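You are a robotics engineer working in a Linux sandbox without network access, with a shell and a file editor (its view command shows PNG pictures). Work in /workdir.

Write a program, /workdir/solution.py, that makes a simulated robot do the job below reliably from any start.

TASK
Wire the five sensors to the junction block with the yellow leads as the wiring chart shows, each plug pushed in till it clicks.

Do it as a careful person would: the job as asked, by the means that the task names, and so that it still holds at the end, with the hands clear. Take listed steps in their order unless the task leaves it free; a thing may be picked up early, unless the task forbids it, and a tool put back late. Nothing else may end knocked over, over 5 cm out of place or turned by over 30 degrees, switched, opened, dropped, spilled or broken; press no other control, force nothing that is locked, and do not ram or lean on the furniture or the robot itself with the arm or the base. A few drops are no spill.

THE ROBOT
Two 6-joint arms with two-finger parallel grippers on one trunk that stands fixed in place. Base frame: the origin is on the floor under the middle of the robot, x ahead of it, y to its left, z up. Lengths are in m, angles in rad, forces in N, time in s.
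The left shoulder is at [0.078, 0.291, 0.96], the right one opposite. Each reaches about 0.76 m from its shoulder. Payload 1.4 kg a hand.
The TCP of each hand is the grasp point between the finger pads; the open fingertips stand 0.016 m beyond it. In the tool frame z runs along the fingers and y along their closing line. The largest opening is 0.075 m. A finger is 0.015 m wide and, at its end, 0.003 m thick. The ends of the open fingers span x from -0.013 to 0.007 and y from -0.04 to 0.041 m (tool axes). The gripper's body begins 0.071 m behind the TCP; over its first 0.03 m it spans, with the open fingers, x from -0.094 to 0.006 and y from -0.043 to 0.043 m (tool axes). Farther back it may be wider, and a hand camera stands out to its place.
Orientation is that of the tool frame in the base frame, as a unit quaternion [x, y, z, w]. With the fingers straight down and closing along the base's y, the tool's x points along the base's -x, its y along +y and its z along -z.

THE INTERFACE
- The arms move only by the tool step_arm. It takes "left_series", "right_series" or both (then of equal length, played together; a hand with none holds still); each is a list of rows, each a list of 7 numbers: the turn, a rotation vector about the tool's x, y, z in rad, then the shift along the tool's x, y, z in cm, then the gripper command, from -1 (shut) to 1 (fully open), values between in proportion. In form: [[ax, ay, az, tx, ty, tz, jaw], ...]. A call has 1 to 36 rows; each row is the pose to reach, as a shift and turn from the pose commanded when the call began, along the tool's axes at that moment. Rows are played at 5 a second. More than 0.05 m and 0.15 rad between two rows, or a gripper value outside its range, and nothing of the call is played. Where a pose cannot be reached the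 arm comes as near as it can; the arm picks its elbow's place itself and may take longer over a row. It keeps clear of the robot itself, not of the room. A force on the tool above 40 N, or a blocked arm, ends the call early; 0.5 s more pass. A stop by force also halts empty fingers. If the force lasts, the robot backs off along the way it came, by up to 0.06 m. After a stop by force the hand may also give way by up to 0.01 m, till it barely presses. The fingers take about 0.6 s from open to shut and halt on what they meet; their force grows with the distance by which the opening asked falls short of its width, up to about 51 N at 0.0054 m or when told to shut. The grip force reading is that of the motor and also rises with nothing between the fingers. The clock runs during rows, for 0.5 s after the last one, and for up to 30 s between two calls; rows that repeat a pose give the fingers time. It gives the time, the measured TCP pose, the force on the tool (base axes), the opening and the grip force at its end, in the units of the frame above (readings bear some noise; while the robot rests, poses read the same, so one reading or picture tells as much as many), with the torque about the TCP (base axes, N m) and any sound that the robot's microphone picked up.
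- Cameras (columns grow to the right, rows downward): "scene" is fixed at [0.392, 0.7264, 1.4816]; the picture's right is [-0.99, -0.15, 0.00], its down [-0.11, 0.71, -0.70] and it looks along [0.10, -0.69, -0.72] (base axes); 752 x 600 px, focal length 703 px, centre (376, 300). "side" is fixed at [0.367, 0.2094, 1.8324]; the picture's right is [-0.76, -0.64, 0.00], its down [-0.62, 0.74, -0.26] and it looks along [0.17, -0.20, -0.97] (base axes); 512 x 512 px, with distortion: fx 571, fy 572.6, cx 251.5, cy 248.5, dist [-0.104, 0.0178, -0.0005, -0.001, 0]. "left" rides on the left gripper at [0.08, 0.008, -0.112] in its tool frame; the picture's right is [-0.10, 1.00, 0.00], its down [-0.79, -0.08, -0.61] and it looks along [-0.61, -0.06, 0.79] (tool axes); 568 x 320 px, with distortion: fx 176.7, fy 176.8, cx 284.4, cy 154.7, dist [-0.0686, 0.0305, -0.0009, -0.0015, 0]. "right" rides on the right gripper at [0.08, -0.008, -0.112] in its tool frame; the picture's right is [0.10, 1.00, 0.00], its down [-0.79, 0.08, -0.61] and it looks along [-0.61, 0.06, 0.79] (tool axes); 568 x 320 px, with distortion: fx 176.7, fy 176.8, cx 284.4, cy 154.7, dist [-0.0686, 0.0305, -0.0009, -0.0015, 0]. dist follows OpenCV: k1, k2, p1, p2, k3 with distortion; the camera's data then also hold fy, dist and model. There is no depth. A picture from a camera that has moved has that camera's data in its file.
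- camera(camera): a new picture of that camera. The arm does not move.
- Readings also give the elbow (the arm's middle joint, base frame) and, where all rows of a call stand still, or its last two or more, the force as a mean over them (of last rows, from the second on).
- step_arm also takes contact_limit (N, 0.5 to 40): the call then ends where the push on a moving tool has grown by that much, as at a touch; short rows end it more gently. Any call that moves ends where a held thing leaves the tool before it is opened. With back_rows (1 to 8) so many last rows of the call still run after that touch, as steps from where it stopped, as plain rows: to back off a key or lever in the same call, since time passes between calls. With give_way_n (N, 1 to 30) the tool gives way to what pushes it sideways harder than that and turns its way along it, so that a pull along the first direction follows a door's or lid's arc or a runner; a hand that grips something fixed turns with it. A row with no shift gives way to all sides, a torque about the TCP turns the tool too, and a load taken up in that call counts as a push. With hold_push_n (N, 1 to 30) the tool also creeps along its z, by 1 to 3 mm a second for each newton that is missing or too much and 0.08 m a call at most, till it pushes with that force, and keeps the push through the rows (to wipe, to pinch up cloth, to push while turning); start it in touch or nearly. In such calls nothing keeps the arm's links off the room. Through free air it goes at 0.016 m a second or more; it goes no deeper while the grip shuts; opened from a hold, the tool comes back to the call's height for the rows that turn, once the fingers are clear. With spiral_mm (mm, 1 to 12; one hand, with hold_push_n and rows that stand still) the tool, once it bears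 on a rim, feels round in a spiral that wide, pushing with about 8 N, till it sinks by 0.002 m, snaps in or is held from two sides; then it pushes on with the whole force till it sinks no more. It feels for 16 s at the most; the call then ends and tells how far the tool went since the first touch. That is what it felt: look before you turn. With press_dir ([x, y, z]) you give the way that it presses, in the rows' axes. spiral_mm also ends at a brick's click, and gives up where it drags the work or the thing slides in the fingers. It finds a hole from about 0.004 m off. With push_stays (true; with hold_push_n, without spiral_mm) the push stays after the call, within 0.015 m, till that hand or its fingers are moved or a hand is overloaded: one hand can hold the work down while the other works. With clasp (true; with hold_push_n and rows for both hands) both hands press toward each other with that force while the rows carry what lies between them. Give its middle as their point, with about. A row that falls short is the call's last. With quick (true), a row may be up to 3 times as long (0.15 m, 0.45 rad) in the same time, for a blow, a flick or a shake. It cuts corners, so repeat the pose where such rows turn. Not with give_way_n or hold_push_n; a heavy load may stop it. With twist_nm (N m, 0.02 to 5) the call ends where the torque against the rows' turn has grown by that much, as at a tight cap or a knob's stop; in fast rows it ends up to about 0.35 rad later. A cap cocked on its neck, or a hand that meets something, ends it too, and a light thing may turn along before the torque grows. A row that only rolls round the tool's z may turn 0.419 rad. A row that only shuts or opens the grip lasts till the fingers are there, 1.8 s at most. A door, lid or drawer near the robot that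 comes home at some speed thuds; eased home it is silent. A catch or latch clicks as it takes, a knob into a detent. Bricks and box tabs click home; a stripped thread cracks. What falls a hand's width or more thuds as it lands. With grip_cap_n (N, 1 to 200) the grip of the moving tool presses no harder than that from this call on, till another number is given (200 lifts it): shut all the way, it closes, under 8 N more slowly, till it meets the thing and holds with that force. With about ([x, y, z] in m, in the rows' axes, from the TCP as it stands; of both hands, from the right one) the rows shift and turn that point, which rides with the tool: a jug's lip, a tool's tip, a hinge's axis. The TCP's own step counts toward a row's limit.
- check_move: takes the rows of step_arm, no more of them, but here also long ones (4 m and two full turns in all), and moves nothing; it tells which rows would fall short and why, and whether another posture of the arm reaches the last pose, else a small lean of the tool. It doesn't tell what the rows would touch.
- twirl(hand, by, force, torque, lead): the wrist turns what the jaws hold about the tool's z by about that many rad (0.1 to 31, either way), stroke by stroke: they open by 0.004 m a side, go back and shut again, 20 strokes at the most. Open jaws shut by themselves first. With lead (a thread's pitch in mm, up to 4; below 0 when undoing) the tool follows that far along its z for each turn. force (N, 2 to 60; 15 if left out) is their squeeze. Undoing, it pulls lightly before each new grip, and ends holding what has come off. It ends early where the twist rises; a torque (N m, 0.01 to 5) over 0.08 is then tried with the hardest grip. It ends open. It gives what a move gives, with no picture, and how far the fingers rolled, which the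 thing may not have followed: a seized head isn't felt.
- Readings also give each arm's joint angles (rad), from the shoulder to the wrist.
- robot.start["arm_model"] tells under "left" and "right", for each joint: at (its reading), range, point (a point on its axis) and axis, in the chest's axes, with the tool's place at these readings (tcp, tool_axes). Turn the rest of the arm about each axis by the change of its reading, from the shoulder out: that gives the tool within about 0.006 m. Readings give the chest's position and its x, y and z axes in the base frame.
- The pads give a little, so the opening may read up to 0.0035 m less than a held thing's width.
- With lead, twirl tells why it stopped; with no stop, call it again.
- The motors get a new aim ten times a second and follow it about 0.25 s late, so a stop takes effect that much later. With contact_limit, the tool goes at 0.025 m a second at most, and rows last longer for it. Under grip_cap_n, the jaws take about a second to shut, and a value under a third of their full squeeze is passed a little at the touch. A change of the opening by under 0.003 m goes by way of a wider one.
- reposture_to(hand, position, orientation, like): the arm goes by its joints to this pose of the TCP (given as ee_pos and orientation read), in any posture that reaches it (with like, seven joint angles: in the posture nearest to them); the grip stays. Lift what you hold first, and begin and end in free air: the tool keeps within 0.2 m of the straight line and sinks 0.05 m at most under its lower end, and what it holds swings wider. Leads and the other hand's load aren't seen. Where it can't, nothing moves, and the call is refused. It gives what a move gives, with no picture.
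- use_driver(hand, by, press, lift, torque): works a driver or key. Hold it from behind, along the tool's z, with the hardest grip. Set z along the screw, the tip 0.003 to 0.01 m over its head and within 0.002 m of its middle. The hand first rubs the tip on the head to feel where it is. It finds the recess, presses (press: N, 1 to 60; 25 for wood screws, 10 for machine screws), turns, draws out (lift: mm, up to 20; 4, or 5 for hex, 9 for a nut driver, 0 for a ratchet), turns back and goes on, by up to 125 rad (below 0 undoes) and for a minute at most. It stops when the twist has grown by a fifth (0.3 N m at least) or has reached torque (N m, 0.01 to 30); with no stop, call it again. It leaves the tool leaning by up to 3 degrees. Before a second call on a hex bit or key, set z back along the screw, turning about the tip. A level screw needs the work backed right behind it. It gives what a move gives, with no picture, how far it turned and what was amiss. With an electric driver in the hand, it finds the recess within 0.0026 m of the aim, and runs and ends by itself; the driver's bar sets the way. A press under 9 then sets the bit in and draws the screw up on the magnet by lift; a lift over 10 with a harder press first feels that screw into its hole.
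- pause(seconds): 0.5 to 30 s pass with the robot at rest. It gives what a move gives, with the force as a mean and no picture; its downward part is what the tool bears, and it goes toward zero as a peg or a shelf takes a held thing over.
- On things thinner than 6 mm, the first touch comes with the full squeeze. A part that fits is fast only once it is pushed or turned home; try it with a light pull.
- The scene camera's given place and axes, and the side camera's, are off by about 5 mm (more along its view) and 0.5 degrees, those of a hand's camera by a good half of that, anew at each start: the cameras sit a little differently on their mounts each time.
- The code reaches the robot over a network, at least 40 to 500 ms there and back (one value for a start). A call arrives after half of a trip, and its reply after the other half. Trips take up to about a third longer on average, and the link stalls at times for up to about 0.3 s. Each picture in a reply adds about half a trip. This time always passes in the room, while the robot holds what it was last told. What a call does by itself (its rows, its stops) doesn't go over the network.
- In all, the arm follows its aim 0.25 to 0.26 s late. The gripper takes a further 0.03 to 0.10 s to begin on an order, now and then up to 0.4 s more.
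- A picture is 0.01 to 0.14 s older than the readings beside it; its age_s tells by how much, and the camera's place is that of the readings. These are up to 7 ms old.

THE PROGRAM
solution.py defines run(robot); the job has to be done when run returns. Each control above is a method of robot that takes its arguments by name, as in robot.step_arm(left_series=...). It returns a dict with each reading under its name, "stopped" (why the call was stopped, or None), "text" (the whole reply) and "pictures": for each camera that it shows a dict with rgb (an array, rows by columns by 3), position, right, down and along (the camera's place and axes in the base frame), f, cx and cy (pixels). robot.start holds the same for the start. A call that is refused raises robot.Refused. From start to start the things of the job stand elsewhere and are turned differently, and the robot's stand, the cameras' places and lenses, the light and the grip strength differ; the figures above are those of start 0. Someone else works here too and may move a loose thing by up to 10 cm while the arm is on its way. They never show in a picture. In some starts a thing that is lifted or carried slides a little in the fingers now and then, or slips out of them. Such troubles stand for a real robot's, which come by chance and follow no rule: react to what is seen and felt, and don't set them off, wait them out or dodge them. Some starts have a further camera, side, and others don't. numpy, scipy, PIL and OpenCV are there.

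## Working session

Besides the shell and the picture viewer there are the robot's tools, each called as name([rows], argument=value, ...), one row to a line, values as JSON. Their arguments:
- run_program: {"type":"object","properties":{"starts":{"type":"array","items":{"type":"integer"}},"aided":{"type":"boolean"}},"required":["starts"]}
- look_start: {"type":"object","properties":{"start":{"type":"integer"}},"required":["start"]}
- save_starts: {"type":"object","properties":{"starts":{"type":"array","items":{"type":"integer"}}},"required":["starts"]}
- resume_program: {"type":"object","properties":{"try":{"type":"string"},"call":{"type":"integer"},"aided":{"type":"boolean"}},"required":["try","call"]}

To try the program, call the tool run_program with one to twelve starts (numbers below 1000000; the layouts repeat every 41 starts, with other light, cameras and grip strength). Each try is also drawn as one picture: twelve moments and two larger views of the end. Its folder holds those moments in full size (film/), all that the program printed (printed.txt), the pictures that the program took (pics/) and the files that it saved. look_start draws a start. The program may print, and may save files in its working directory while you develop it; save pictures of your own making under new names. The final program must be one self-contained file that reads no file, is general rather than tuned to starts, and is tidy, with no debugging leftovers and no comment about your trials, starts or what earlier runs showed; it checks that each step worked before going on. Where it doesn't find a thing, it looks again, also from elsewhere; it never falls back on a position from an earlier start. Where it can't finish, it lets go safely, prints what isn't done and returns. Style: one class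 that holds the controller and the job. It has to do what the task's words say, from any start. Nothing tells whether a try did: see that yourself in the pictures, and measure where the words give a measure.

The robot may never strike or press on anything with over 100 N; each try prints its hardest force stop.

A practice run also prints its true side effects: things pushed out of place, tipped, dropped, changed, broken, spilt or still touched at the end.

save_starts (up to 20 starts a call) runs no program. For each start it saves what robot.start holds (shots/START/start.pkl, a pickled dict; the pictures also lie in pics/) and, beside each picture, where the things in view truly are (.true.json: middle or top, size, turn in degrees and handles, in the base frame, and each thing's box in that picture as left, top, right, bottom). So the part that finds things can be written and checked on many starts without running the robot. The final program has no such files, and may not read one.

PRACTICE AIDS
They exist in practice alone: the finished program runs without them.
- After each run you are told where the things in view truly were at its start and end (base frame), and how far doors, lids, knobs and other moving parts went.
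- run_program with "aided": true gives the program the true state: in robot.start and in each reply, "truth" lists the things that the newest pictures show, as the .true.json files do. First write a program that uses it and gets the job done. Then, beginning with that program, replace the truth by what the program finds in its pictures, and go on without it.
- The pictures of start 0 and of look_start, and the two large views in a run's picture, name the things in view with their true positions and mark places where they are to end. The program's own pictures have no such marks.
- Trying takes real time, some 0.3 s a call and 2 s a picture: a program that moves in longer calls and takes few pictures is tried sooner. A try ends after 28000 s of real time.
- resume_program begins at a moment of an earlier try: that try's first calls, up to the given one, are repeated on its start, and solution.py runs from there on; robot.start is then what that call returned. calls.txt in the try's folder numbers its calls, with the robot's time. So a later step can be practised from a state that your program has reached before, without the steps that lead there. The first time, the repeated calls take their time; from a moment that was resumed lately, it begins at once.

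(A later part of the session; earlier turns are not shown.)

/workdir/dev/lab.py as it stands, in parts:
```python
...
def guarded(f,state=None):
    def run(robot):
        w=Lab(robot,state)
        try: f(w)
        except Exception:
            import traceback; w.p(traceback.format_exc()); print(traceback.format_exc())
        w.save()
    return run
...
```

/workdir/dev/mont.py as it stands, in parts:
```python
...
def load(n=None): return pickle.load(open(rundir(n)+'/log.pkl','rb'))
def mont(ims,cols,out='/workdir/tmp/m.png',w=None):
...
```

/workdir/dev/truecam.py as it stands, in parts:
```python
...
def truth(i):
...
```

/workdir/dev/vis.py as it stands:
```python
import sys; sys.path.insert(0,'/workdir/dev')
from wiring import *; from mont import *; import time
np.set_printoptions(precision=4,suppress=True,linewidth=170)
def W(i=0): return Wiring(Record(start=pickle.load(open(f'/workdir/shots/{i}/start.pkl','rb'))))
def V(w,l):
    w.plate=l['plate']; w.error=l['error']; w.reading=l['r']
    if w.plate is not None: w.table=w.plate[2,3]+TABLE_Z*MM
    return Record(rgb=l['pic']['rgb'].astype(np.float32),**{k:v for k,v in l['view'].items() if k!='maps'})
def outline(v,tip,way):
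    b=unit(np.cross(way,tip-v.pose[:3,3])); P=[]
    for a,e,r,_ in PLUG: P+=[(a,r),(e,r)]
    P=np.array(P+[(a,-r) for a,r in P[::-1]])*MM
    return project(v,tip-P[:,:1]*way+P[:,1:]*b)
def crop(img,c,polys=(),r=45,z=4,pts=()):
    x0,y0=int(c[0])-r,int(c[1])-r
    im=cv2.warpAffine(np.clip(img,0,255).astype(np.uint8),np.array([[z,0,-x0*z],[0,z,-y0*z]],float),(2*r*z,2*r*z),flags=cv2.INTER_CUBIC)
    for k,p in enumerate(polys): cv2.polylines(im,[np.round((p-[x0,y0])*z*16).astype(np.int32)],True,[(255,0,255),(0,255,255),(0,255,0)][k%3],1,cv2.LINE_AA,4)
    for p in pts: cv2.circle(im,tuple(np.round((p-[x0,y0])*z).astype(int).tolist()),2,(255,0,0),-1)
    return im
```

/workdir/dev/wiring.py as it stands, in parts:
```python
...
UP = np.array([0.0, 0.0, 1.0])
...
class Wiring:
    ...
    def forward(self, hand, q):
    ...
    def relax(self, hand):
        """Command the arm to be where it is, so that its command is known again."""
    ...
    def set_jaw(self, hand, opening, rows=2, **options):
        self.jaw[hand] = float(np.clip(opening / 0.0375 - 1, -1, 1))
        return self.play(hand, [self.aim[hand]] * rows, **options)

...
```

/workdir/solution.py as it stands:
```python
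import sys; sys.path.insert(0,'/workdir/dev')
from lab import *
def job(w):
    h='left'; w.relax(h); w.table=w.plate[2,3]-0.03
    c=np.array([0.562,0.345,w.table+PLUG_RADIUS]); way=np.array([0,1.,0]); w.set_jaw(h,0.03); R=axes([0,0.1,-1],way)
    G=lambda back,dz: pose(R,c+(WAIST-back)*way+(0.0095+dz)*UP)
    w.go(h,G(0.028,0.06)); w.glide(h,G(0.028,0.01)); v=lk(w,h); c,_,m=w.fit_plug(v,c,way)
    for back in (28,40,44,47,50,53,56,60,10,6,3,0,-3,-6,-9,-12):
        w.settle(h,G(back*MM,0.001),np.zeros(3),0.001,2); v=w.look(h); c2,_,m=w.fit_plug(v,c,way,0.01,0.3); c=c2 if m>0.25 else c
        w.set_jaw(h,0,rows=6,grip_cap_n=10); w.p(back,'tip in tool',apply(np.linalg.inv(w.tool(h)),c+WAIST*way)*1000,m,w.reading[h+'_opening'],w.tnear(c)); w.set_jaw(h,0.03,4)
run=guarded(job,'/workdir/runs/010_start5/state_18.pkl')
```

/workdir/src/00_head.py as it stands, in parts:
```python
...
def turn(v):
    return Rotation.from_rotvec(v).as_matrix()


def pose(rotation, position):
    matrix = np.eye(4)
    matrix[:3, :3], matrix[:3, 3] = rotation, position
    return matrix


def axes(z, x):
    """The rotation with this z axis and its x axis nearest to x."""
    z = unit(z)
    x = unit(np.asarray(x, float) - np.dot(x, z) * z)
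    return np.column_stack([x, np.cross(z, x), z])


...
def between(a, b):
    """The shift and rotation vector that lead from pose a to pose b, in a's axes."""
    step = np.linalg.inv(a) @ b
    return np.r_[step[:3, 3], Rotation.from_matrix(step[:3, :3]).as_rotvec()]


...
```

```bash
cd /workdir && cat > tmp/a.py <<'E'
import sys; sys.path.insert(0,'/workdir/dev')
from vis import *
ims=[lab(pickle.load(open(f'/workdir/shots/{i}/start.pkl','rb'))['pictures']['scene']['rgb'],i) for i in (1,4,5,6,9,10,12,14,16,17,18,19)]
mont(ims,4,w=500)
from truecam import truth
P=pickle.load(open('/workdir/tmp/plates.pkl','rb'))
for i in range(20):
    p=P[i,'scene'][:3,3]
    print(i,np.round(p[:2],2),' '.join('(%.2f %.2f|%.2f %.2f)'%(*l[0][0][:2],*l[1][0][:2]) for l in sorted(truth(i),key=lambda l:l[0][0][0]+l[1][0][0])))
E
python tmp/a.py
```

```text
0 [ 0.47 -0.02] (0.51 0.37|0.56 -0.18) (0.54 0.36|0.61 -0.19) (0.58 0.20|0.59 -0.34) (0.63 0.23|0.63 -0.33) (0.75 0.24|0.69 -0.31)
1 [0.31 0.14] (0.44 0.47|0.40 -0.09) (0.38 0.28|0.49 -0.26) (0.50 0.35|0.42 -0.19) (0.47 0.55|0.50 -0.01) (0.54 0.53|0.58 -0.02)
2 [0.41 0.03] (0.52 0.37|0.48 -0.18) (0.55 0.25|0.55 -0.30) (0.59 0.33|0.58 -0.23) (0.63 0.22|0.58 -0.33) (0.56 0.41|0.66 -0.13)
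3 [0.32 0.04] (0.37 0.31|0.36 -0.24) (0.40 0.40|0.38 -0.15) (0.38 0.22|0.51 -0.32) (0.57 0.25|0.46 -0.29) (0.50 0.21|0.58 -0.34)
4 [0.41 0.09] (0.49 0.43|0.49 -0.12) (0.46 0.26|0.55 -0.29) (0.58 0.34|0.58 -0.21) (0.62 0.43|0.59 -0.12) (0.65 0.46|0.70 -0.09)
5 [0.42 0.14] (0.49 0.51|0.47 -0.04) (0.53 0.42|0.50 -0.13) (0.56 0.35|0.54 -0.20) (0.61 0.49|0.56 -0.06) (0.62 0.37|0.62 -0.18)
6 [ 0.47 -0.01] (0.52 0.31|0.52 -0.24) (0.53 0.40|0.57 -0.16) (0.59 0.23|0.55 -0.32) (0.68 0.17|0.62 -0.39) (0.79 0.23|0.72 -0.32)
7 [0.32 0.09] (0.42 0.30|0.39 -0.26) (0.39 0.42|0.43 -0.13) (0.48 0.37|0.48 -0.18) (0.44 0.40|0.57 -0.13) (0.50 0.31|0.54 -0.24)
8 [ 0.32 -0.06] (0.39 0.28|0.38 -0.28) (0.47 0.13|0.39 -0.41) (0.45 0.25|0.42 -0.30) (0.57 0.34|0.50 -0.22) (0.59 0.13|0.56 -0.42)
9 [0.27 0.04] (0.38 0.41|0.32 -0.13) (0.41 0.33|0.32 -0.21) (0.41 0.24|0.34 -0.30) (0.33 0.39|0.43 -0.13) (0.49 0.22|0.54 -0.34)
10 [0.46 0.04] (0.49 0.23|0.60 -0.31) (0.53 0.41|0.58 -0.14) (0.62 0.24|0.70 -0.30) (0.67 0.33|0.66 -0.23) (0.74 0.41|0.62 -0.13)
11 [0.31 0.14] (0.38 0.35|0.40 -0.20) (0.37 0.45|0.41 -0.10) (0.42 0.52|0.47 -0.03) (0.50 0.40|0.52 -0.16) (0.52 0.33|0.56 -0.22)
12 [0.27 0.13] (0.32 0.35|0.32 -0.20) (0.39 0.32|0.38 -0.23) (0.37 0.49|0.43 -0.06) (0.46 0.41|0.42 -0.14) (0.49 0.32|0.56 -0.23)
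13 [ 0.46 -0.07] (0.54 0.27|0.55 -0.29) (0.59 0.11|0.55 -0.45) (0.61 0.28|0.60 -0.28) (0.68 0.17|0.61 -0.38) (0.64 0.35|0.69 -0.20)
14 [0.42 0.04] (0.49 0.39|0.51 -0.16) (0.52 0.29|0.50 -0.26) (0.56 0.36|0.46 -0.18) (0.67 0.22|0.60 -0.33) (0.68 0.34|0.73 -0.21)
15 [ 0.42 -0.01] (0.49 0.32|0.47 -0.24) (0.53 0.39|0.46 -0.16) (0.47 0.38|0.56 -0.17) (0.64 0.14|0.63 -0.41) (0.73 0.21|0.60 -0.33)
16 [0.37 0.09] (0.41 0.22|0.51 -0.33) (0.54 0.30|0.42 -0.24) (0.47 0.43|0.54 -0.11) (0.53 0.47|0.62 -0.08) (0.58 0.40|0.67 -0.15)
17 [0.27 0.09] (0.38 0.45|0.36 -0.11) (0.39 0.36|0.38 -0.19) (0.46 0.35|0.34 -0.18) (0.45 0.44|0.42 -0.12) (0.49 0.27|0.58 -0.28)
18 [ 0.36 -0.06] (0.46 0.30|0.44 -0.26) (0.40 0.32|0.52 -0.21) (0.56 0.12|0.47 -0.42) (0.52 0.30|0.55 -0.25) (0.50 0.14|0.61 -0.40)
19 [ 0.32 -0.01] (0.38 0.26|0.39 -0.29) (0.40 0.34|0.38 -0.21) (0.41 0.24|0.44 -0.31) (0.44 0.37|0.50 -0.18) (0.64 0.35|0.55 -0.20)
```

View /workdir/tmp/m.png

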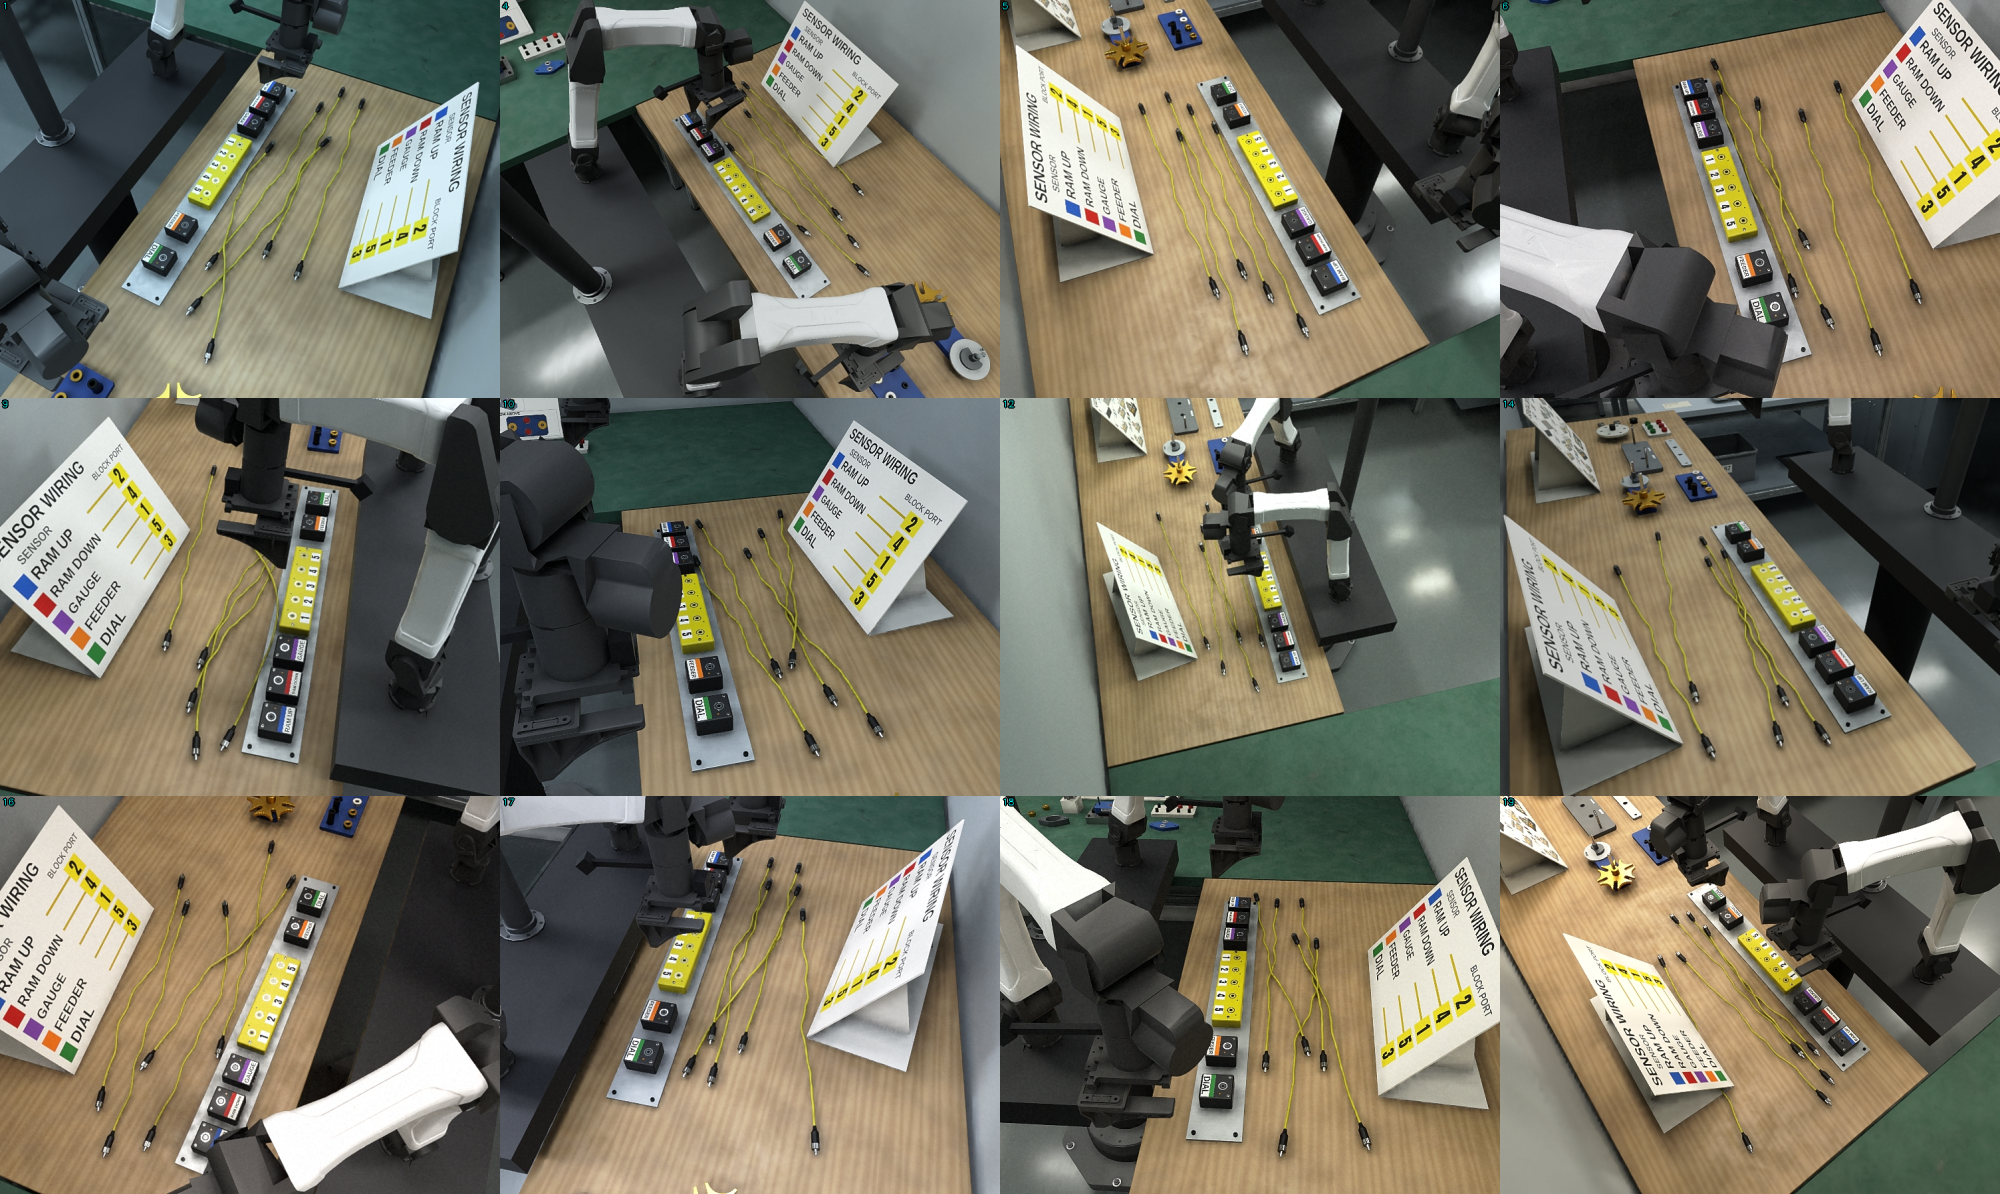

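```bash
cd /workdir && for r in 013 014 018; do echo "== $r"; tail -n +3 runs/${r}_start5/solution.py; head -40 runs/${r}_start5/out.txt | cut -c1-170; done; python - <<'E'
import json
T=json.load(open('/workdir/shots/5/pics/000_scene.true.json'))['things']
seen=set()
for t in T:
    if t['name'] not in seen: seen.add(t['name']); print(str(t)[:700])
E
```

```text
== 013
def job(w):
    h='left'; w.set_jaw(h,0); tip=np.array([0.002,0,0.016]); D=[]
    K=np.array([80,80,80,40,20,20.])
    for z,x in (([0.7,0,-0.7],[-1,0,0]),([0.3,0.5,-0.8],[-1,0,0]),([0.3,-0.5,-0.8],[-1,0,0])):
        R=axes(z,x); p=apply(w.plate,[-0.075,0.2,-0.03]); G=lambda dz: pose(R,p+dz*UP-R@tip)
        w.go(h,G(0.1)); w.glide(h,G(0.01)); w.glide(h,G(-0.003),0.004); q0=w.joints(h); J=w.jacobian(h,q0,tip)
        for F in ([0,0,5],[0,0,10],[0,0,20],[4,0,20],[-4,0,20],[0,4,20],[0,-4,20],[0,0,10],[0,0,5]):
            w.play(h,[q0-J.T@F/K]*5); q=w.joints(h); D.append((w.aim[h]-q,-J.T@w.force(h),-J.T@F))
            w.p(F,w.force(h),np.round((q-q0)*1000),np.round((w.aim[h]-q)*1000))
        w.glide(h,G(0.1))
    D=np.array(D)
    for j in range(6): c=np.polyfit(D[:,0,j],D[:,1,j],1); w.p(j,c,np.std(np.polyval(c,D[:,0,j])-D[:,1,j]),np.ptp(D[:,0,j]))
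run=guarded(job,'/workdir/runs/010_start5/state_18.pkl')
[23 40s] [0, 0, 5] [ 1.31 -0.67  3.09] [ 0.  3.  5. -9. -2. -1.] [-0. 13.  6. 27.  5.  0.]
[24 42s] [0, 0, 10] [ 0.26 -0.32  7.27] [ -2.  11.  10. -28.   0.  -2.] [ 2. 21. 11. 64.  5.  2.]
[25 42s]    >> step_arm left hand out of reach, approached as far as the arm can: row 1 (row 1: the arm would meet the robot's body; short by 0.012 m and 0.035 rad)
[25 43s] [0, 0, 20] [-0.3 -1.1 12.2] [  4.  30.  20. -66.  -6.  -2.] [0. 0. 0. 0. 0. 0.]
[26 43s]    >> step_arm left hand out of reach, approached as far as the arm can: row 1 (row 1: the arm would meet the robot's body; short by 0.037 m and 0.122 rad)
[26 44s] [4, 0, 20] [ 0.  -0.7 10.9] [  4.  29.  20. -66.  -7.  -2.] [0. 0. 0. 0. 0. 0.]
[27 44s]    >> step_arm left hand out of reach, approached as far as the arm can: row 1 (row 1: the arm would meet the robot's body; short by 0.017 m and 0.07 rad)
[27 44s] [-4, 0, 20] [-0.9 -1.  10.4] [  5.  29.  21. -67.  -7.  -2.] [0. 0. 0. 0. 0. 0.]
[28 44s]    >> step_arm left hand out of reach, approached as far as the arm can: row 1 (row 1: the arm would meet the robot's body; short by 0.027 m and 0.105 rad)
[28 45s] [0, 4, 20] [-0.5 -1.4 11.1] [  5.  29.  21. -67.  -7.  -2.] [0. 0. 0. 0. 0. 0.]
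[29 45s]    >> step_arm left hand out of reach, approached as far as the arm can: row 1 (row 1: the arm would meet the robot's body; short by 0.027 m and 0.105 rad)
[29 46s] [0, -4, 20] [-0.4 -0.8 10.4] [  5.  32.  22. -72.  -7.  -2.] [0. 0. 0. 0. 0. 0.]
[30 46s]    >> step_arm left hand out of reach, approached as far as the arm can: row 1 (row 1: the arm would meet the robot's body; short by 0.027 m and 0.105 rad)
[30 47s] [0, 0, 10] [-0.1 -1.1 10.3] [  5.  32.  22. -72.  -7.  -2.] [0. 0. 0. 0. 0. 0.]
[31 47s]    >> step_arm left hand out of reach, approached as far as the arm can: row 1 (row 1: the arm would meet the robot's body; short by 0.012 m and 0.07 rad)
[31 48s] [0, 0, 5] [-0.2 -1.7 11.5] [  5.  32.  22. -72.  -7.  -2.] [0. 0. 0. 0. 0. 0.]
[32 48s]    >> step_arm left hand out of reach, approached as far as the arm can: row 1 (row 1: the arm would meet the robot's body; short by 0.02 m and 0.017 rad)
[33 48s]    >> step_arm left hand out of reach, approached as far as the arm can: row 1 (row 1: the arm would meet the robot's body; short by 0.008 m and 0.105 rad)
[34 49s]    >> step_arm left hand out of reach, approached as far as the arm can: row 1 (row 1: the arm would meet the robot's body; short by 0.008 m and 0.087 rad)
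[35 50s]    >> step_arm left hand out of reach, approached as far as the arm can: row 1 (row 1: the arm would meet the robot's body; short by 0.007 m and 0.087 rad)
[36 51s]    >> step_arm left hand out of reach, approached as far as the arm can: row 1 (row 1: the arm would meet the robot's body; short by 0.015 m and 0.052 rad)
[36 52s] [0, 0, 5] [-5.7 -0.4 12.4] [0. 0. 0. 0. 0. 0.] [0. 0. 0. 0. 0. 0.]
[37 52s]    >> step_arm left hand out of reach, approached as far as the arm can: row 1 (row 1: the arm would meet the robot's body; short by 0.029 m and 0.087 rad)
[37 52s] [0, 0, 10] [-4.7  0.5 11. ] [0. 0. 0. 0. 0. 0.] [0. 0. 0. 0. 0. 0.]
[38 52s]    >> step_arm left hand out of reach, approached as far as the arm can: row 1 (row 1: the arm would meet the robot's body; short by 0.028 m and 0.087 rad)
[38 53s] [0, 0, 20] [-6.5  0.9 12.8] [0. 0. 0. 0. 0. 0.] [0. 0. 0. 0. 0. 0.]
[39 53s]    >> step_arm left hand out of reach, approached as far as the arm can: row 1 (row 1: the arm would meet the robot's body; short by 0.037 m and 0.122 rad)
[39 54s] [4, 0, 20] [-5.8  0.3 11.2] [0. 0. 0. 0. 0. 0.] [0. 0. 0. 0. 0. 0.]
[40 54s]    >> step_arm left hand out of reach, approached as far as the arm can: row 1 (row 1: the arm would meet the robot's body; short by 0.037 m and 0.122 rad)
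[40 55s] [-4, 0, 20] [-4.7  0.4 12. ] [0. 0. 0. 0. 0. 0.] [0. 0. 0. 0. 0. 0.]
[41 55s]    >> step_arm left hand out of reach, approached as far as the arm can: row 1 (row 1: the arm would meet the robot's body; short by 0.03 m and 0.105 rad)
[41 56s] [0, 4, 20] [-5.   0.6 12.5] [0. 0. 0. 0. 0. 0.] [0. 0. 0. 0. 0. 0.]
[42 56s]    >> step_arm left hand out of reach, approached as far as the arm can: row 1 (row 1: the arm would meet the robot's body; short by 0.028 m and 0.087 rad)
[42 56s] [0, -4, 20] [-5.3  0.7 12.3] [0. 0. 0. 0. 0. 0.] [0. 0. 0. 0. 0. 0.]
[43 56s]    >> step_arm left hand out of reach, approached as far as the arm can: row 1 (row 1: the arm would meet the robot's body; short by 0.028 m and 0.087 rad)
[43 57s] [0, 0, 10] [-5.   0.3 11.8] [0. 0. 0. 0. 0. 0.] [0. 0. 0. 0. 0. 0.]
[44 57s]    >> step_arm left hand out of reach, approached as far as the arm can: row 1 (row 1: the arm would meet the robot's body; short by 0.014 m and 0.052 rad)
[44 58s] [0, 0, 5] [-4.8  0.5 12. ] [0. 0. 0. 0. 0. 0.] [0. 0. 0. 0. 0. 0.]
[45 58s]    >> step_arm left hand out of reach, approached as far as the arm can: row 1 (row 1: the arm would meet the robot's body; short by 0.018 m and 0.087 rad)
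[46 59s]    >> step_arm left hand out of reach, approached as far as the arm can: row 1 (row 1: the arm would meet the robot's body; short by 0.009 m and 0.105 rad)
== 014
def job(w):
    h='left'; w.set_jaw(h,0); tip=np.array([0.002,0,0.016]); D=[]; rng=np.random.default_rng(0)
    K=np.array([80,80,80,12,12,12.])
    def rec(t): D.append((t,w.aim[h],w.joints(h),w.force(h),w.reading[h+'_ft_torque']))
    def bias(t):
        q0=w.aim[h]; E=[]
        for k in range(3):
            d=rng.choice([-1,1],6)*0.04
            for s in (1,-1): w.play(h,[q0+s*d]*2+[q0+s*d*.5]+[q0]*3); E.append(q0-w.joints(h)); rec(t)
        w.p(t,np.round(np.mean(E,0)*1000,1),np.round(np.std(E,0)*1000,1))
    g=pose(axes([0.4,0,-1],[-1,0,0]),[0.4,0.3,0.88]); w.go(h,g); bias('before')
    T=w.forward(h,w.aim[h])
    w.note(w.robot.reposture_to(hand=h,position=T[:3,3].tolist(),orientation=Rotation.from_matrix(T[:3,:3]).as_quat().tolist(),like=w.reading[h+'_joint angles'])); w.p((w.aim[h]-w.joints(h))*1000); bias('after')
    w.p(w.robot.check_move(left_series=[[0,0,0,10,0,0,0],[0,0,0,20,0,5,0],[0,0,0,25,0,8,0]]))
    w.p(w.robot.check_move(left_series=[[0,0,0,1,0,0,0]]))
    for z,x in (([0.5,0,-0.8],[-1,0,0]),([0.3,0.4,-0.8],[-1,0,0])):
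        R=axes(z,x); p=apply(w.plate,[-0.075,0.2,-0.03]); G=lambda dz: pose(R,p+dz*UP-R@tip)
        w.go(h,G(0.1)); w.glide(h,G(0.01)); w.glide(h,G(-0.003),0.004); q0=w.joints(h); J=w.jacobian(h,q0,tip)
        for F in ([0,0,5],[0,0,10],[0,0,15],[3,0,15],[-3,0,15],[0,3,15],[0,-3,15],[0,0,10],[0,0,5]):
            w.play(h,[q0-J.T@F/K]*5); q=w.joints(h); rec('press')
            w.p(F,w.force(h),w.reading[h+'_ft_torque'],np.round((q-q0)*1000),np.round((w.aim[h]-q)*1000))
        w.glide(h,G(0.1))
    pickle.dump(D,open('D.pkl','wb'))
run=guarded(job,'/workdir/runs/010_start5/state_18.pkl')
[26 47s] before [-1.2 -0.6 -5.2  0.4  0.6 -0.6] [ 5.3 17.4  8.7  9.5  6.9  6.8]
[27 47s] [ 2.2925 10.6558  3.7798  7.7846  8.8836  5.571 ]
[33 58s] after [-0.4 -1.1 -1.7 -2.   0.3 -1.1] [ 5.3 14.5 10.1  7.9 10.2  5.6]
[34 58s]    >> check_move left hand would fall short: row 2, 3 (row 2: the arm would meet the robot's body; short by 0.051 m and 0.0 rad; no clear posture reaches the las
[34 58s] {'stopped': None, 'text': "left hand would fall short: row 2, 3 (row 2: the arm would meet the robot's body; short by 0.051 m and 0.0 rad; no clear posture reach
[35 58s]    >> check_move every row is in reach
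[35 58s] {'stopped': None, 'text': 'every row is in reach', 'every row is in reach': '', 'truth': [{'name': 'sensor lead', 'centre': [0.48, 0.232, 0.743], 'corners': [[0.
[39 64s] [0, 0, 5] [-0.37  0.4   8.37] [-0.02, 0.08, -0.02] [-1. -3.  2.  0. -2.  0.] [ 1. 19. 10. 39.  4. -1.]
[40 64s]    >> step_arm left hand out of reach, approached as far as the arm can: row 1 (row 1: the arm would meet the robot's body; short by 0.019 m and 0.07 rad)
[40 65s] [0, 0, 10] [-0.4 -0.5  8.1] [-0.04, -0.01, -0.03] [-4. -3.  2.  1.  1.  1.] [0. 0. 0. 0. 0. 0.]
[41 65s]    >> step_arm left hand out of reach, approached as far as the arm can: row 1 (row 1: the arm would meet the robot's body; short by 0.03 m and 0.105 rad)
[41 66s] [0, 0, 15] [-0.6  1.2  7. ] [-0.04, 0.01, -0.01] [-4. -3.  2.  1.  1.  1.] [0. 0. 0. 0. 0. 0.]
[42 66s]    >> step_arm left hand out of reach, approached as far as the arm can: row 1 (row 1: the arm would meet the robot's body; short by 0.028 m and 0.105 rad)
[42 67s] [3, 0, 15] [-1.5  0.8  6.6] [-0.05, -0.01, -0.02] [-4. -3.  2.  1.  1.  1.] [0. 0. 0. 0. 0. 0.]
[43 67s]    >> step_arm left hand out of reach, approached as far as the arm can: row 1 (row 1: the arm would meet the robot's body; short by 0.034 m and 0.122 rad)
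[43 68s] [-3, 0, 15] [-1.6  1.2  6. ] [-0.04, 0.0, -0.04] [-4. -4.  2.  1.  1.  1.] [0. 0. 0. 0. 0. 0.]
[44 68s]    >> step_arm left hand out of reach, approached as far as the arm can: row 1 (row 1: the arm would meet the robot's body; short by 0.032 m and 0.105 rad)
[44 68s] [0, 3, 15] [0.6 1.3 6.3] [-0.04, 0.01, -0.03] [-4. -4.  2.  1.  1.  1.] [0. 0. 0. 0. 0. 0.]
[45 68s]    >> step_arm left hand out of reach, approached as far as the arm can: row 1 (row 1: the arm would meet the robot's body; short by 0.03 m and 0.105 rad)
[45 69s] [0, -3, 15] [0.3 1.2 5.2] [-0.05, 0.01, 0.0] [-4. -4.  2.  1.  1.  1.] [0. 0. 0. 0. 0. 0.]
[46 69s]    >> step_arm left hand out of reach, approached as far as the arm can: row 1 (row 1: the arm would meet the robot's body; short by 0.04 m and 0.14 rad)
[46 70s] [0, 0, 10] [0.8 0.6 6.1] [0.01, 0.01, 0.01] [-4. -4.  2.  1.  1.  1.] [0. 0. 0. 0. 0. 0.]
[47 70s]    >> step_arm left hand out of reach, approached as far as the arm can: row 1 (row 1: the arm would meet the robot's body; short by 0.02 m and 0.07 rad)
[47 71s] [0, 0, 5] [1.7 0.8 6. ] [-0.04, 0.0, -0.01] [-4. -4.  2.  1.  1.  1.] [0. 0. 0. 0. 0. 0.]
[52 80s] [0, 0, 5] [ 0.18  0.16 10.79] [-0.04, -0.04, -0.02] [-8. -1.  1.  6. -3. -8.] [  8.  15.   7.  -8. -34.  -2.]
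[53 81s] [0, 0, 10] [ 0.68 -0.14 14.69] [0.0, 0.0, 0.01] [-6. -1.  2.  4. -6. -6.] [  6.  29.  13.  -8. -67. -12.]
[54 83s] [0, 0, 15] [ 0.95 -0.39 19.82] [0.05, 0.03, -0.04] [-9.  3.  2.  1. -1. -8.] [   9.   40.   20.   -8. -108.  -19.]
[55 83s]    >> step_arm left hand out of reach, approached as far as the arm can: row 1 (row 1: the arm would meet the robot's body; short by 0.023 m and 0.087 rad)
[55 84s] [3, 0, 15] [ 1.   0.6 20.4] [-0.01, 0.0, 0.01] [-9.  3.  2.  1. -1. -8.] [0. 0. 0. 0. 0. 0.]
[56 85s] [-3, 0, 15] [-1.09 -0.67 30.23] [0.08, 0.04, 0.03] [-8. 10.  6. -6. -6. -7.] [   7.   25.   -1.  -60. -100.  -19.]
[57 85s]    >> step_arm left hand out of reach, approached as far as the arm can: row 1 (row 1: the arm would meet the robot's body; short by 0.019 m and 0.07 rad)
[57 86s] [0, 3, 15] [-2.1 -0.8 29.9] [0.13, -0.04, 0.03] [-8. 11.  5. -5. -6. -8.] [0. 0. 0. 0. 0. 0.]
[58 86s]    >> step_arm left hand out of reach, approached as far as the arm can: row 1 (row 1: the arm would meet the robot's body; short by 0.023 m and 0.087 rad)
[58 87s] [0, -3, 15] [-1.1 -0.7 29.4] [0.12, -0.02, -0.01] [-9. 11.  5. -6. -6. -8.] [0. 0. 0. 0. 0. 0.]
[59 87s]    >> step_arm left hand out of reach, approached as far as the arm can: row 1 (row 1: the arm would meet the robot's body; short by 0.014 m and 0.07 rad)
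[59 88s] [0, 0, 10] [-1.9 -0.5 31.5] [0.08, -0.03, 0.0] [ -9.  14.   5.  -4.  -6. -10.] [0. 0. 0. 0. 0. 0.]
[60 88s]    >> step_arm left hand out of reach, approached as far as the arm can: row 1 (row 1: the arm would meet the robot's body; short by 0.005 m and 0.035 rad)
[60 88s] [0, 0, 5] [-1.4 -0.5 30.3] [0.11, 0.02, 0.03] [ -9.  14.   5.  -4.  -6. -10.] [0. 0. 0. 0. 0. 0.]
== 018
def job(w):
    h='left'; S=sock(w,6); az=0; TS=np.array([0.417,0.375,0.78]); off=TS-S
    f=np.radians(36.5); w.way=np.array([np.sin(f),0,np.cos(f)]); w.tip=np.array([-0.0003,-0.0014,0.0205])+0.0225*w.way
    def st(t,fix=False):
        v=w.look(h,fix,tag=t); c,tilt,yaw=w.tnear(w.tool(h)[:3,3]); T=w.tool(h); w.c=apply(np.linalg.inv(T),c-off)
        w.p(t,np.round((c+0.0225*T[:3,:3]@w.way-TS)*1000,1),tilt,'in tool',np.round(1000*w.c,1),'tooltilt',round(np.degrees(np.arcsin(T[0,2])),1))
    def tip(): return np.round((apply(w.tool(h),w.tip)-S)*1000,1)
    w.glide(h,upright(w,S+0.015*UP,0)); st('over',True)
    for tilt,dx,dy in ((0,0,0),(0,0,1.5),(0,0,2.5),(0,0,3.5),(0,2.5,0),(10,0,0),(-10,0,0),(15,0,0),(20,0,0),(25,0,0)):
        G=lambda dz: upright(w,S+np.array([dx,dy,dz])*MM,0,np.radians(tilt))
        w.glide(h,G(6)); w.settle(h,G(3),w.tip,[0.0007,0.0007,0.002],5); w.p('TRY',tilt,dx,dy,tip()); w.sounds=[]; s=''
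        for F in (2,5,9,13,17):
            w.glide(h,G(min(0,tip()[2])),0.002,push=-F*UP,point=w.tip,urge=1); s+=f' {F}:{tip()}{w.force(h)[2]:.0f}{w.sounds or ""}'
            if w.sounds: break
        w.p(s); st('pressed')
        T=w.tool(h)
        if tip()[2]<-2:
          for F in (0,8,13,18,23):
            w.glide(h,shifted(T,0.003*UP),0.002,push=F*UP,point=w.tip,urge=1)
            if tip()[2]>-2: break
          w.p('out at',F,tip())
        w.glide(h,shifted(T,0.02*UP))
run=guarded(job,'/workdir/runs/017_start5/state_58.pkl')
[60 80s] over [-1.2 -1.  17.5] 0 in tool [-0.5 -1.8 19. ] tooltilt 35.9
[64 84s] TRY 0 0 0 [0.1 0.1 2.8]
[68 88s]    >> step_arm heard: snap
[68 89s]  2:[-3.3 -0.4 -2.7]1 5:[-2.2 -0.4 -4. ]4 9:[-2.8 -0.7 -6.8]8 13:[ -3.2  -1.5 -11.8]11['snap']
[69 89s] pressed [-1.3 -0.1 -8.5] 1 in tool [-3.8 -0.  19. ] tooltilt 35.9
[74 97s]    >> step_arm heard: pop
[74 99s] out at 23 [75.9 15.  70.8]
[81 109s] TRY 0 0 1.5 [-0.6  2.   2.8]
[86 114s]    >> step_arm heard: snap
[86 116s]  2:[-3.5 -1.  -2.1]2 5:[-2.3  0.1 -4. ]3 9:[-3.   0.2 -6.7]8 13:[ -3.4  -1.6 -10.7]10 17:[ -5.7  -1.1 -14.1]20['snap']
[87 116s] pressed [-1.4 -0.2 -9.5] 2 in tool [-6.4 -0.5 19.2] tooltilt 35.4
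[92 124s]    >> step_arm heard: pop
[92 125s] out at 23 [73.3 15.2 68.1]
[99 135s] TRY 0 0 2.5 [1.6 2.9 3.8]
[104 142s]  2:[-5.1  1.9 -1.9]3 5:[-4.7  0.1 -2.6]8 9:[-5.3  1.  -3.4]12 13:[-6.   1.3 -3.8]15 17:[-6.9  1.4 -5.2]20
[105 142s] pressed [-4.5  1.8 -0.5] 2 in tool [-5.  -1.1 18. ] tooltilt 35.3
[106 146s] out at 0 [-3.1  0.5 -1.7]
[112 152s] TRY 0 0 3.5 [-0.2  3.6  2.6]
[117 158s]  2:[-4.   2.  -2.3]3 5:[-4.5  3.  -2.5]7 9:[-4.9  2.3 -3.5]15 13:[-5.6  2.6 -4.1]18 17:[-6.   1.3 -4.6]22
[118 158s] pressed [-4.4  2.8 -0.5] 2 in tool [-4.   0.1 18.1] tooltilt 35.5
[119 161s] out at 0 [-3.3  2.3 -1.1]
[126 168s] TRY 0 2.5 0 [2.5 0.7 3.3]
[130 172s]    >> step_arm heard: snap
[130 174s]  2:[-1.6 -1.1 -2.2]2 5:[-2.2 -1.  -5.2]5 9:[-2.6 -0.6 -7.4]10 13:[ -2.9  -1.2 -12.7]13['snap']
[131 174s] pressed [-1.6 -0.1 -9.5] 1 in tool [-3.2 -0.3 18.7] tooltilt 35.0
[135 180s]    >> step_arm heard: pop
[135 181s] out at 18 [51.4 10.5 37.9]
[141 190s] TRY 10 0 0 [ 0.5 -0.2  2.4]
[146 196s]  2:[-1.7  0.6 -1.6]2 5:[-1.9 -1.1 -2.9]4 9:[-2.6 -0.2 -5.5]7 13:[-2.8 -1.6 -7.4]13 17:[-3.8 -0.1 -8.6]18
[147 196s] pressed [-2.2 -0.1 -6.1] 9 in tool [-2.8 -1.4 18.9] tooltilt 25.8
[151 202s] out at 18 [48.  11.7 41.7]
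[158 210s] TRY -10 0 0 [-0.5 -0.   2.4]
[163 218s]  2:[-2.5 -0.5 -2.7]4 5:[-2.1 -0.2 -5. ]6 9:[-2.6 -0.3 -6.6]10 13:[-3.9 -2.1 -9.4]17 17:[ -6.4  -2.4 -13.8]20
[164 218s] pressed [-1.6 -0.1 -5.2] 13 in tool [-9.8  0.8 17.9] tooltilt 45.2
[168 226s]    >> step_arm stopped in row 6 (left hand): the arm was blocked; the commanded pose is now the measured one
[170 234s] out at 23 [ 85.9  17.7 100.2]
[175 244s] TRY 15 0 0 [-0.5 -0.2  2.2]
[180 250s]  2:[-4.  -0.4 -2.7]3 5:[-2.  -0.8 -3.8]5 9:[-2.5 -0.3 -4.7]9 13:[-3.2 -0.1 -6.4]13 17:[-3.6 -0.8 -7.5]17
[181 250s] pressed [-2.  -0.  -4.7] 13 in tool [-2.8 -0.7 18.5] tooltilt 21.1
[184 254s] out at 13 [22.1  4.9 22.6]
{'name': 'sensor lead', 'centre': [0.48, 0.232, 0.743], 'corners': [[0.467, -0.019, 0.747], [0.493, 0.482, 0.747], [0.493, 0.482, 0.747], [0.467, -0.019, 0.747]], 'top_z': 0.747, 'box': [327, 202, 448, 473]}
{'name': 'sensor plug', 'centre': [0.495, 0.509, 0.747], 'size': [0.013, 0.013, 0.045], 'yaw': -2.0, 'tilt': 90, 'foot_top_z': [0.74, 0.753], 'box': [445, 472, 465, 510]}
{'name': 'foot bush', 'centre': [0.397, -0.408, 0.755], 'size': [0.022, 0.022, 0.02], 'yaw': 180.0, 'tilt': 0, 'foot_top_z': [0.745, 0.765], 'box': [285, 49, 296, 61]}
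```

```bash
cd /workdir && cat > solution.py <<'E'
import sys,re; sys.path.insert(0,'/workdir/dev')
from lab import *
def job(w):
    h='left'; w.relax(h); w.set_jaw(h,0.02); D=[]
    for y in (0.3,0.05):
      for z in (0.80,0.76,0.72):
        for az in (0,-0.6,0.6,-1.2,1.2):
          s=f'{y} {z} {az}: '
          for a in np.radians((-25,0,10,20,30,45)):
            R=turn(az*UP)@axes([np.sin(a),0,-np.cos(a)],[-1,0,0])
            P=[pose(R,p) for p in ([0.4,y,0.95],[0.4,y,z],[0.15,y,z])]
            o=w.forward(h,w.aim[h]); rows=[np.r_[m[3:],100*m[:3],w.jaw[h]].tolist() for m in [between(o,p) for p in P]]
            t=w.robot._f(left_series=rows)['text']; m=re.search(r'\(row (\d): ([^;]*); short by ([\d.]+) m and ([\d.]+)',t)
            if m and m[1]=='3': s+=f' {0.15+float(m[3]):.3f}{"b" if "body" in m[2] else "j"}'; D.append((pose(R,[0.15+float(m[3]),y,z]),m[2],float(m[4])))
            else: s+=' ------'
          w.p(s)
    pickle.dump(D,open('D.pkl','wb'))
def run(robot):
    def j(w): type(w.robot)._f=staticmethod(robot.check_move); job(w)
    guarded(j)(robot)
E
```

```text
(no output)
```

run_program(starts=[9,12,17,1], aided=true)

```text
start 9: the program ran to its end; ended at 36 s after 182 calls; force stops 0; side effects: none; picture: runs/020_start9/film.png
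truly, at the start (base frame, m): sensor lead middle [0.364, 0.139, 0.745]; sensor plug middle [0.379, 0.409, 0.747], turned 13.0 degrees; sensor plug middle [0.317, -0.132, 0.747], turned 179.0 degrees; sensor lead middle [0.323, 0.117, 0.749]; sensor plug middle [0.333, 0.385, 0.747], turned -15.0 degrees; sensor plug middle [0.429, -0.126, 0.747], turned -135.0 degrees; sensor lead middle [0.373, -0.031, 0.743]; sensor plug middle [0.415, 0.242, 0.747], turned -6.0 degrees; sensor plug middle [0.343, -0.304, 0.747], turned -1.0 degrees; sensor lead middle [0.369, 0.058, 0.743]; sensor plug middle [0.41, 0.331, 0.747], turned 5.0 degrees; sensor plug middle [0.319, -0.214, 0.747], turned -4.0 degrees; sensor lead middle [0.517, -0.059, 0.743]; sensor plug middle [0.492, 0.217, 0.747], turned 6.0 degrees; sensor plug middle [0.542, -0.335, 0.747], turned 6.0 degrees; spacer sleeve middle [0.292, -0.508, 0.767], turned 180.0 degrees
truly, at the end (base frame, m): sensor lead middle [0.364, 0.139, 0.745]; sensor plug middle [0.379, 0.409, 0.747], turned 13.0 degrees; sensor plug middle [0.317, -0.132, 0.747], turned 179.0 degrees; sensor lead middle [0.323, 0.117, 0.749]; sensor plug middle [0.333, 0.385, 0.747], turned -15.0 degrees; sensor plug middle [0.429, -0.126, 0.747], turned -135.0 degrees; sensor lead middle [0.373, -0.031, 0.743]; sensor plug middle [0.415, 0.242, 0.747], turned -6.0 degrees; sensor plug middle [0.343, -0.304, 0.747], turned -1.0 degrees; sensor lead middle [0.369, 0.058, 0.743]; sensor plug middle [0.41, 0.331, 0.747], turned 5.0 degrees; sensor plug middle [0.319, -0.214, 0.747], turned -4.0 degrees; sensor lead middle [0.517, -0.059, 0.743]; sensor plug middle [0.492, 0.217, 0.747], turned 6.0 degrees; sensor plug middle [0.542, -0.335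, 0.747], turned 6.0 degrees; spacer sleeve middle [0.292, -0.508, 0.767], turned 180.0 degrees

start 12: the program ran to its end; ended at 25 s after 182 calls; force stops 0; side effects: none; picture: runs/020_start12/film.png
truly, at the start (base frame, m): sensor lead middle [0.321, 0.075, 0.743]; sensor plug middle [0.32, 0.352, 0.747], turned 1.0 degrees; sensor plug middle [0.323, -0.203, 0.747], turned 1.0 degrees; sensor lead middle [0.386, 0.045, 0.743]; sensor plug middle [0.386, 0.322, 0.747], turned 6.0 degrees; sensor plug middle [0.379, -0.232, 0.747], turned 1.0 degrees; sensor lead middle [0.403, 0.217, 0.743]; sensor plug middle [0.373, 0.493, 0.747], turned 9.0 degrees; sensor plug middle [0.435, -0.058, 0.747], turned -82.0 degrees; sensor lead middle [0.437, 0.139, 0.743]; sensor plug middle [0.458, 0.415, 0.747], turned -4.0 degrees; sensor plug middle [0.416, -0.138, 0.747], turned 0.0 degrees; sensor lead middle [0.526, 0.046, 0.743]; sensor plug middle [0.49, 0.321, 0.747], turned 8.0 degrees; sensor plug middle [0.562, -0.229, 0.747], turned 8.0 degrees; wiring chart middle [0.655, 0.17, 0.873], turned -81.0 degrees
truly, at the end (base frame, m): sensor lead middle [0.321, 0.075, 0.743]; sensor plug middle [0.32, 0.352, 0.747], turned 1.0 degrees; sensor plug middle [0.323, -0.203, 0.747], turned 1.0 degrees; sensor lead middle [0.386, 0.045, 0.743]; sensor plug middle [0.386, 0.322, 0.747], turned 6.0 degrees; sensor plug middle [0.379, -0.232, 0.747], turned 1.0 degrees; sensor lead middle [0.403, 0.217, 0.743]; sensor plug middle [0.373, 0.493, 0.747], turned 9.0 degrees; sensor plug middle [0.435, -0.058, 0.747], turned -82.0 degrees; sensor lead middle [0.437, 0.139, 0.743]; sensor plug middle [0.458, 0.415, 0.747], turned -4.0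 degrees; sensor plug middle [0.416, -0.138, 0.747], turned 0.0 degrees; sensor lead middle [0.526, 0.046, 0.743]; sensor plug middle [0.49, 0.321, 0.747], turned 8.0 degrees; sensor plug middle [0.562, -0.229, 0.747], turned 8.0 degrees; wiring chart middle [0.655, 0.17, 0.873], turned -81.0 degrees

start 17: the program ran to its end; ended at 27 s after 182 calls; force stops 0; side effects: none; picture: runs/020_start17/film.png
truly, at the start (base frame, m): sensor lead middle [0.365, 0.17, 0.743]; sensor plug middle [0.378, 0.446, 0.747], turned 51.0 degrees; sensor plug middle [0.362, -0.106, 0.747], turned 5.0 degrees; sensor lead middle [0.38, 0.084, 0.743]; sensor plug middle [0.39, 0.36, 0.747], turned -7.0 degrees; sensor plug middle [0.384, -0.193, 0.747], turned -3.0 degrees; sensor lead middle [0.438, 0.162, 0.743]; sensor plug middle [0.453, 0.438, 0.747], turned -3.0 degrees; sensor plug middle [0.424, -0.115, 0.747], turned 3.0 degrees; sensor lead middle [0.407, 0.082, 0.747]; sensor plug middle [0.464, 0.353, 0.747], turned 173.0 degrees; sensor plug middle [0.337, -0.184, 0.747], turned -10.0 degrees; sensor lead middle [0.532, -0.006, 0.743]; sensor plug middle [0.487, 0.268, 0.747], turned 12.0 degrees; sensor plug middle [0.583, -0.278, 0.747], turned 12.0 degrees; wiring chart middle [0.676, 0.114, 0.873], turned -101.0 degrees
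truly, at the end (base frame, m): sensor lead middle [0.365, 0.17, 0.743]; sensor plug middle [0.378, 0.446, 0.747], turned 51.0 degrees; sensor plug middle [0.362, -0.106, 0.747], turned 5.0 degrees; sensor lead middle [0.38, 0.084, 0.743]; sensor plug middle [0.39, 0.36, 0.747], turned -7.0 degrees; sensor plug middle [0.384, -0.193, 0.747], turned -3.0 degrees; sensor lead middle [0.438, 0.162, 0.743]; sensor plug middle [0.453, 0.438, 0.747], turned -3.0 degrees; sensor plug middle [0.424, -0.115, 0.747], turned 3.0 degrees; sensor lead middle [0.407, 0.082, 0.747]; sensor plug middle [0.464, 0.353, 0.747], turned 173.0 degrees; sensor plug middle [0.337, -0.184, 0.747], turned -10.0 degrees; sensor lead middle [0.532, -0.006, 0.743]; sensor plug middle [0.487, 0.268, 0.747], turned 12.0 degrees; sensor plug middle [0.583, -0.278, 0.747], turned 12.0 degrees; wiring chart middle [0.676, 0.114, 0.873], turned -101.0 degrees

start 1: the program ran to its end; ended at 16 s after 182 calls; force stops 0; side effects: none; picture: runs/020_start1/film.png
truly, at the start (base frame, m): sensor lead middle [0.427, 0.189, 0.743]; sensor plug middle [0.438, 0.466, 0.747], turned 5.0 degrees; sensor plug middle [0.402, -0.087, 0.747], turned 1.0 degrees; sensor lead middle [0.411, 0.005, 0.746]; sensor plug middle [0.377, 0.275, 0.747], turned 175.0 degrees; sensor plug middle [0.493, -0.258, 0.747], turned 13.0 degrees; sensor lead middle [0.484, 0.271, 0.743]; sensor plug middle [0.471, 0.549, 0.747], turned 11.0 degrees; sensor plug middle [0.499, -0.006, 0.747], turned 8.0 degrees; sensor lead middle [0.466, 0.081, 0.743]; sensor plug middle [0.5, 0.354, 0.747], turned -102.0 degrees; sensor plug middle [0.419, -0.191, 0.747], turned -5.0 degrees; sensor lead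 middle [0.559, 0.254, 0.743]; sensor plug middle [0.537, 0.53, 0.747], turned 5.0 degrees; sensor plug middle [0.58, -0.023, 0.747], turned 5.0 degrees; spacer sleeve middle [0.342, -0.408, 0.767], turned 180.0 degrees
truly, at the end (base frame, m): sensor lead middle [0.427, 0.189, 0.743]; sensor plug middle [0.438, 0.466, 0.747], turned 5.0 degrees; sensor plug middle [0.402, -0.087, 0.747], turned 1.0 degrees; sensor lead middle [0.411, 0.005, 0.746]; sensor plug middle [0.377, 0.275, 0.747], turned 175.0 degrees; sensor plug middle [0.493, -0.258, 0.747], turned 13.0 degrees; sensor lead middle [0.484, 0.271, 0.743]; sensor plug middle [0.471, 0.549, 0.747], turned 11.0 degrees; sensor plug middle [0.499, -0.006, 0.747], turned 8.0 degrees; sensor lead middle [0.466, 0.081, 0.743]; sensor plug middle [0.5, 0.354, 0.747], turned -102.0 degrees; sensor plug middle [0.419, -0.191, 0.747], turned -5.0 degrees; sensor lead middle [0.559, 0.254, 0.743]; sensor plug middle [0.537, 0.53, 0.747], turned 5.0 degrees; sensor plug middle [0.58, -0.023, 0.747], turned 5.0 degrees; spacer sleeve middle [0.342, -0.408, 0.767], turned 180.0 degrees
```

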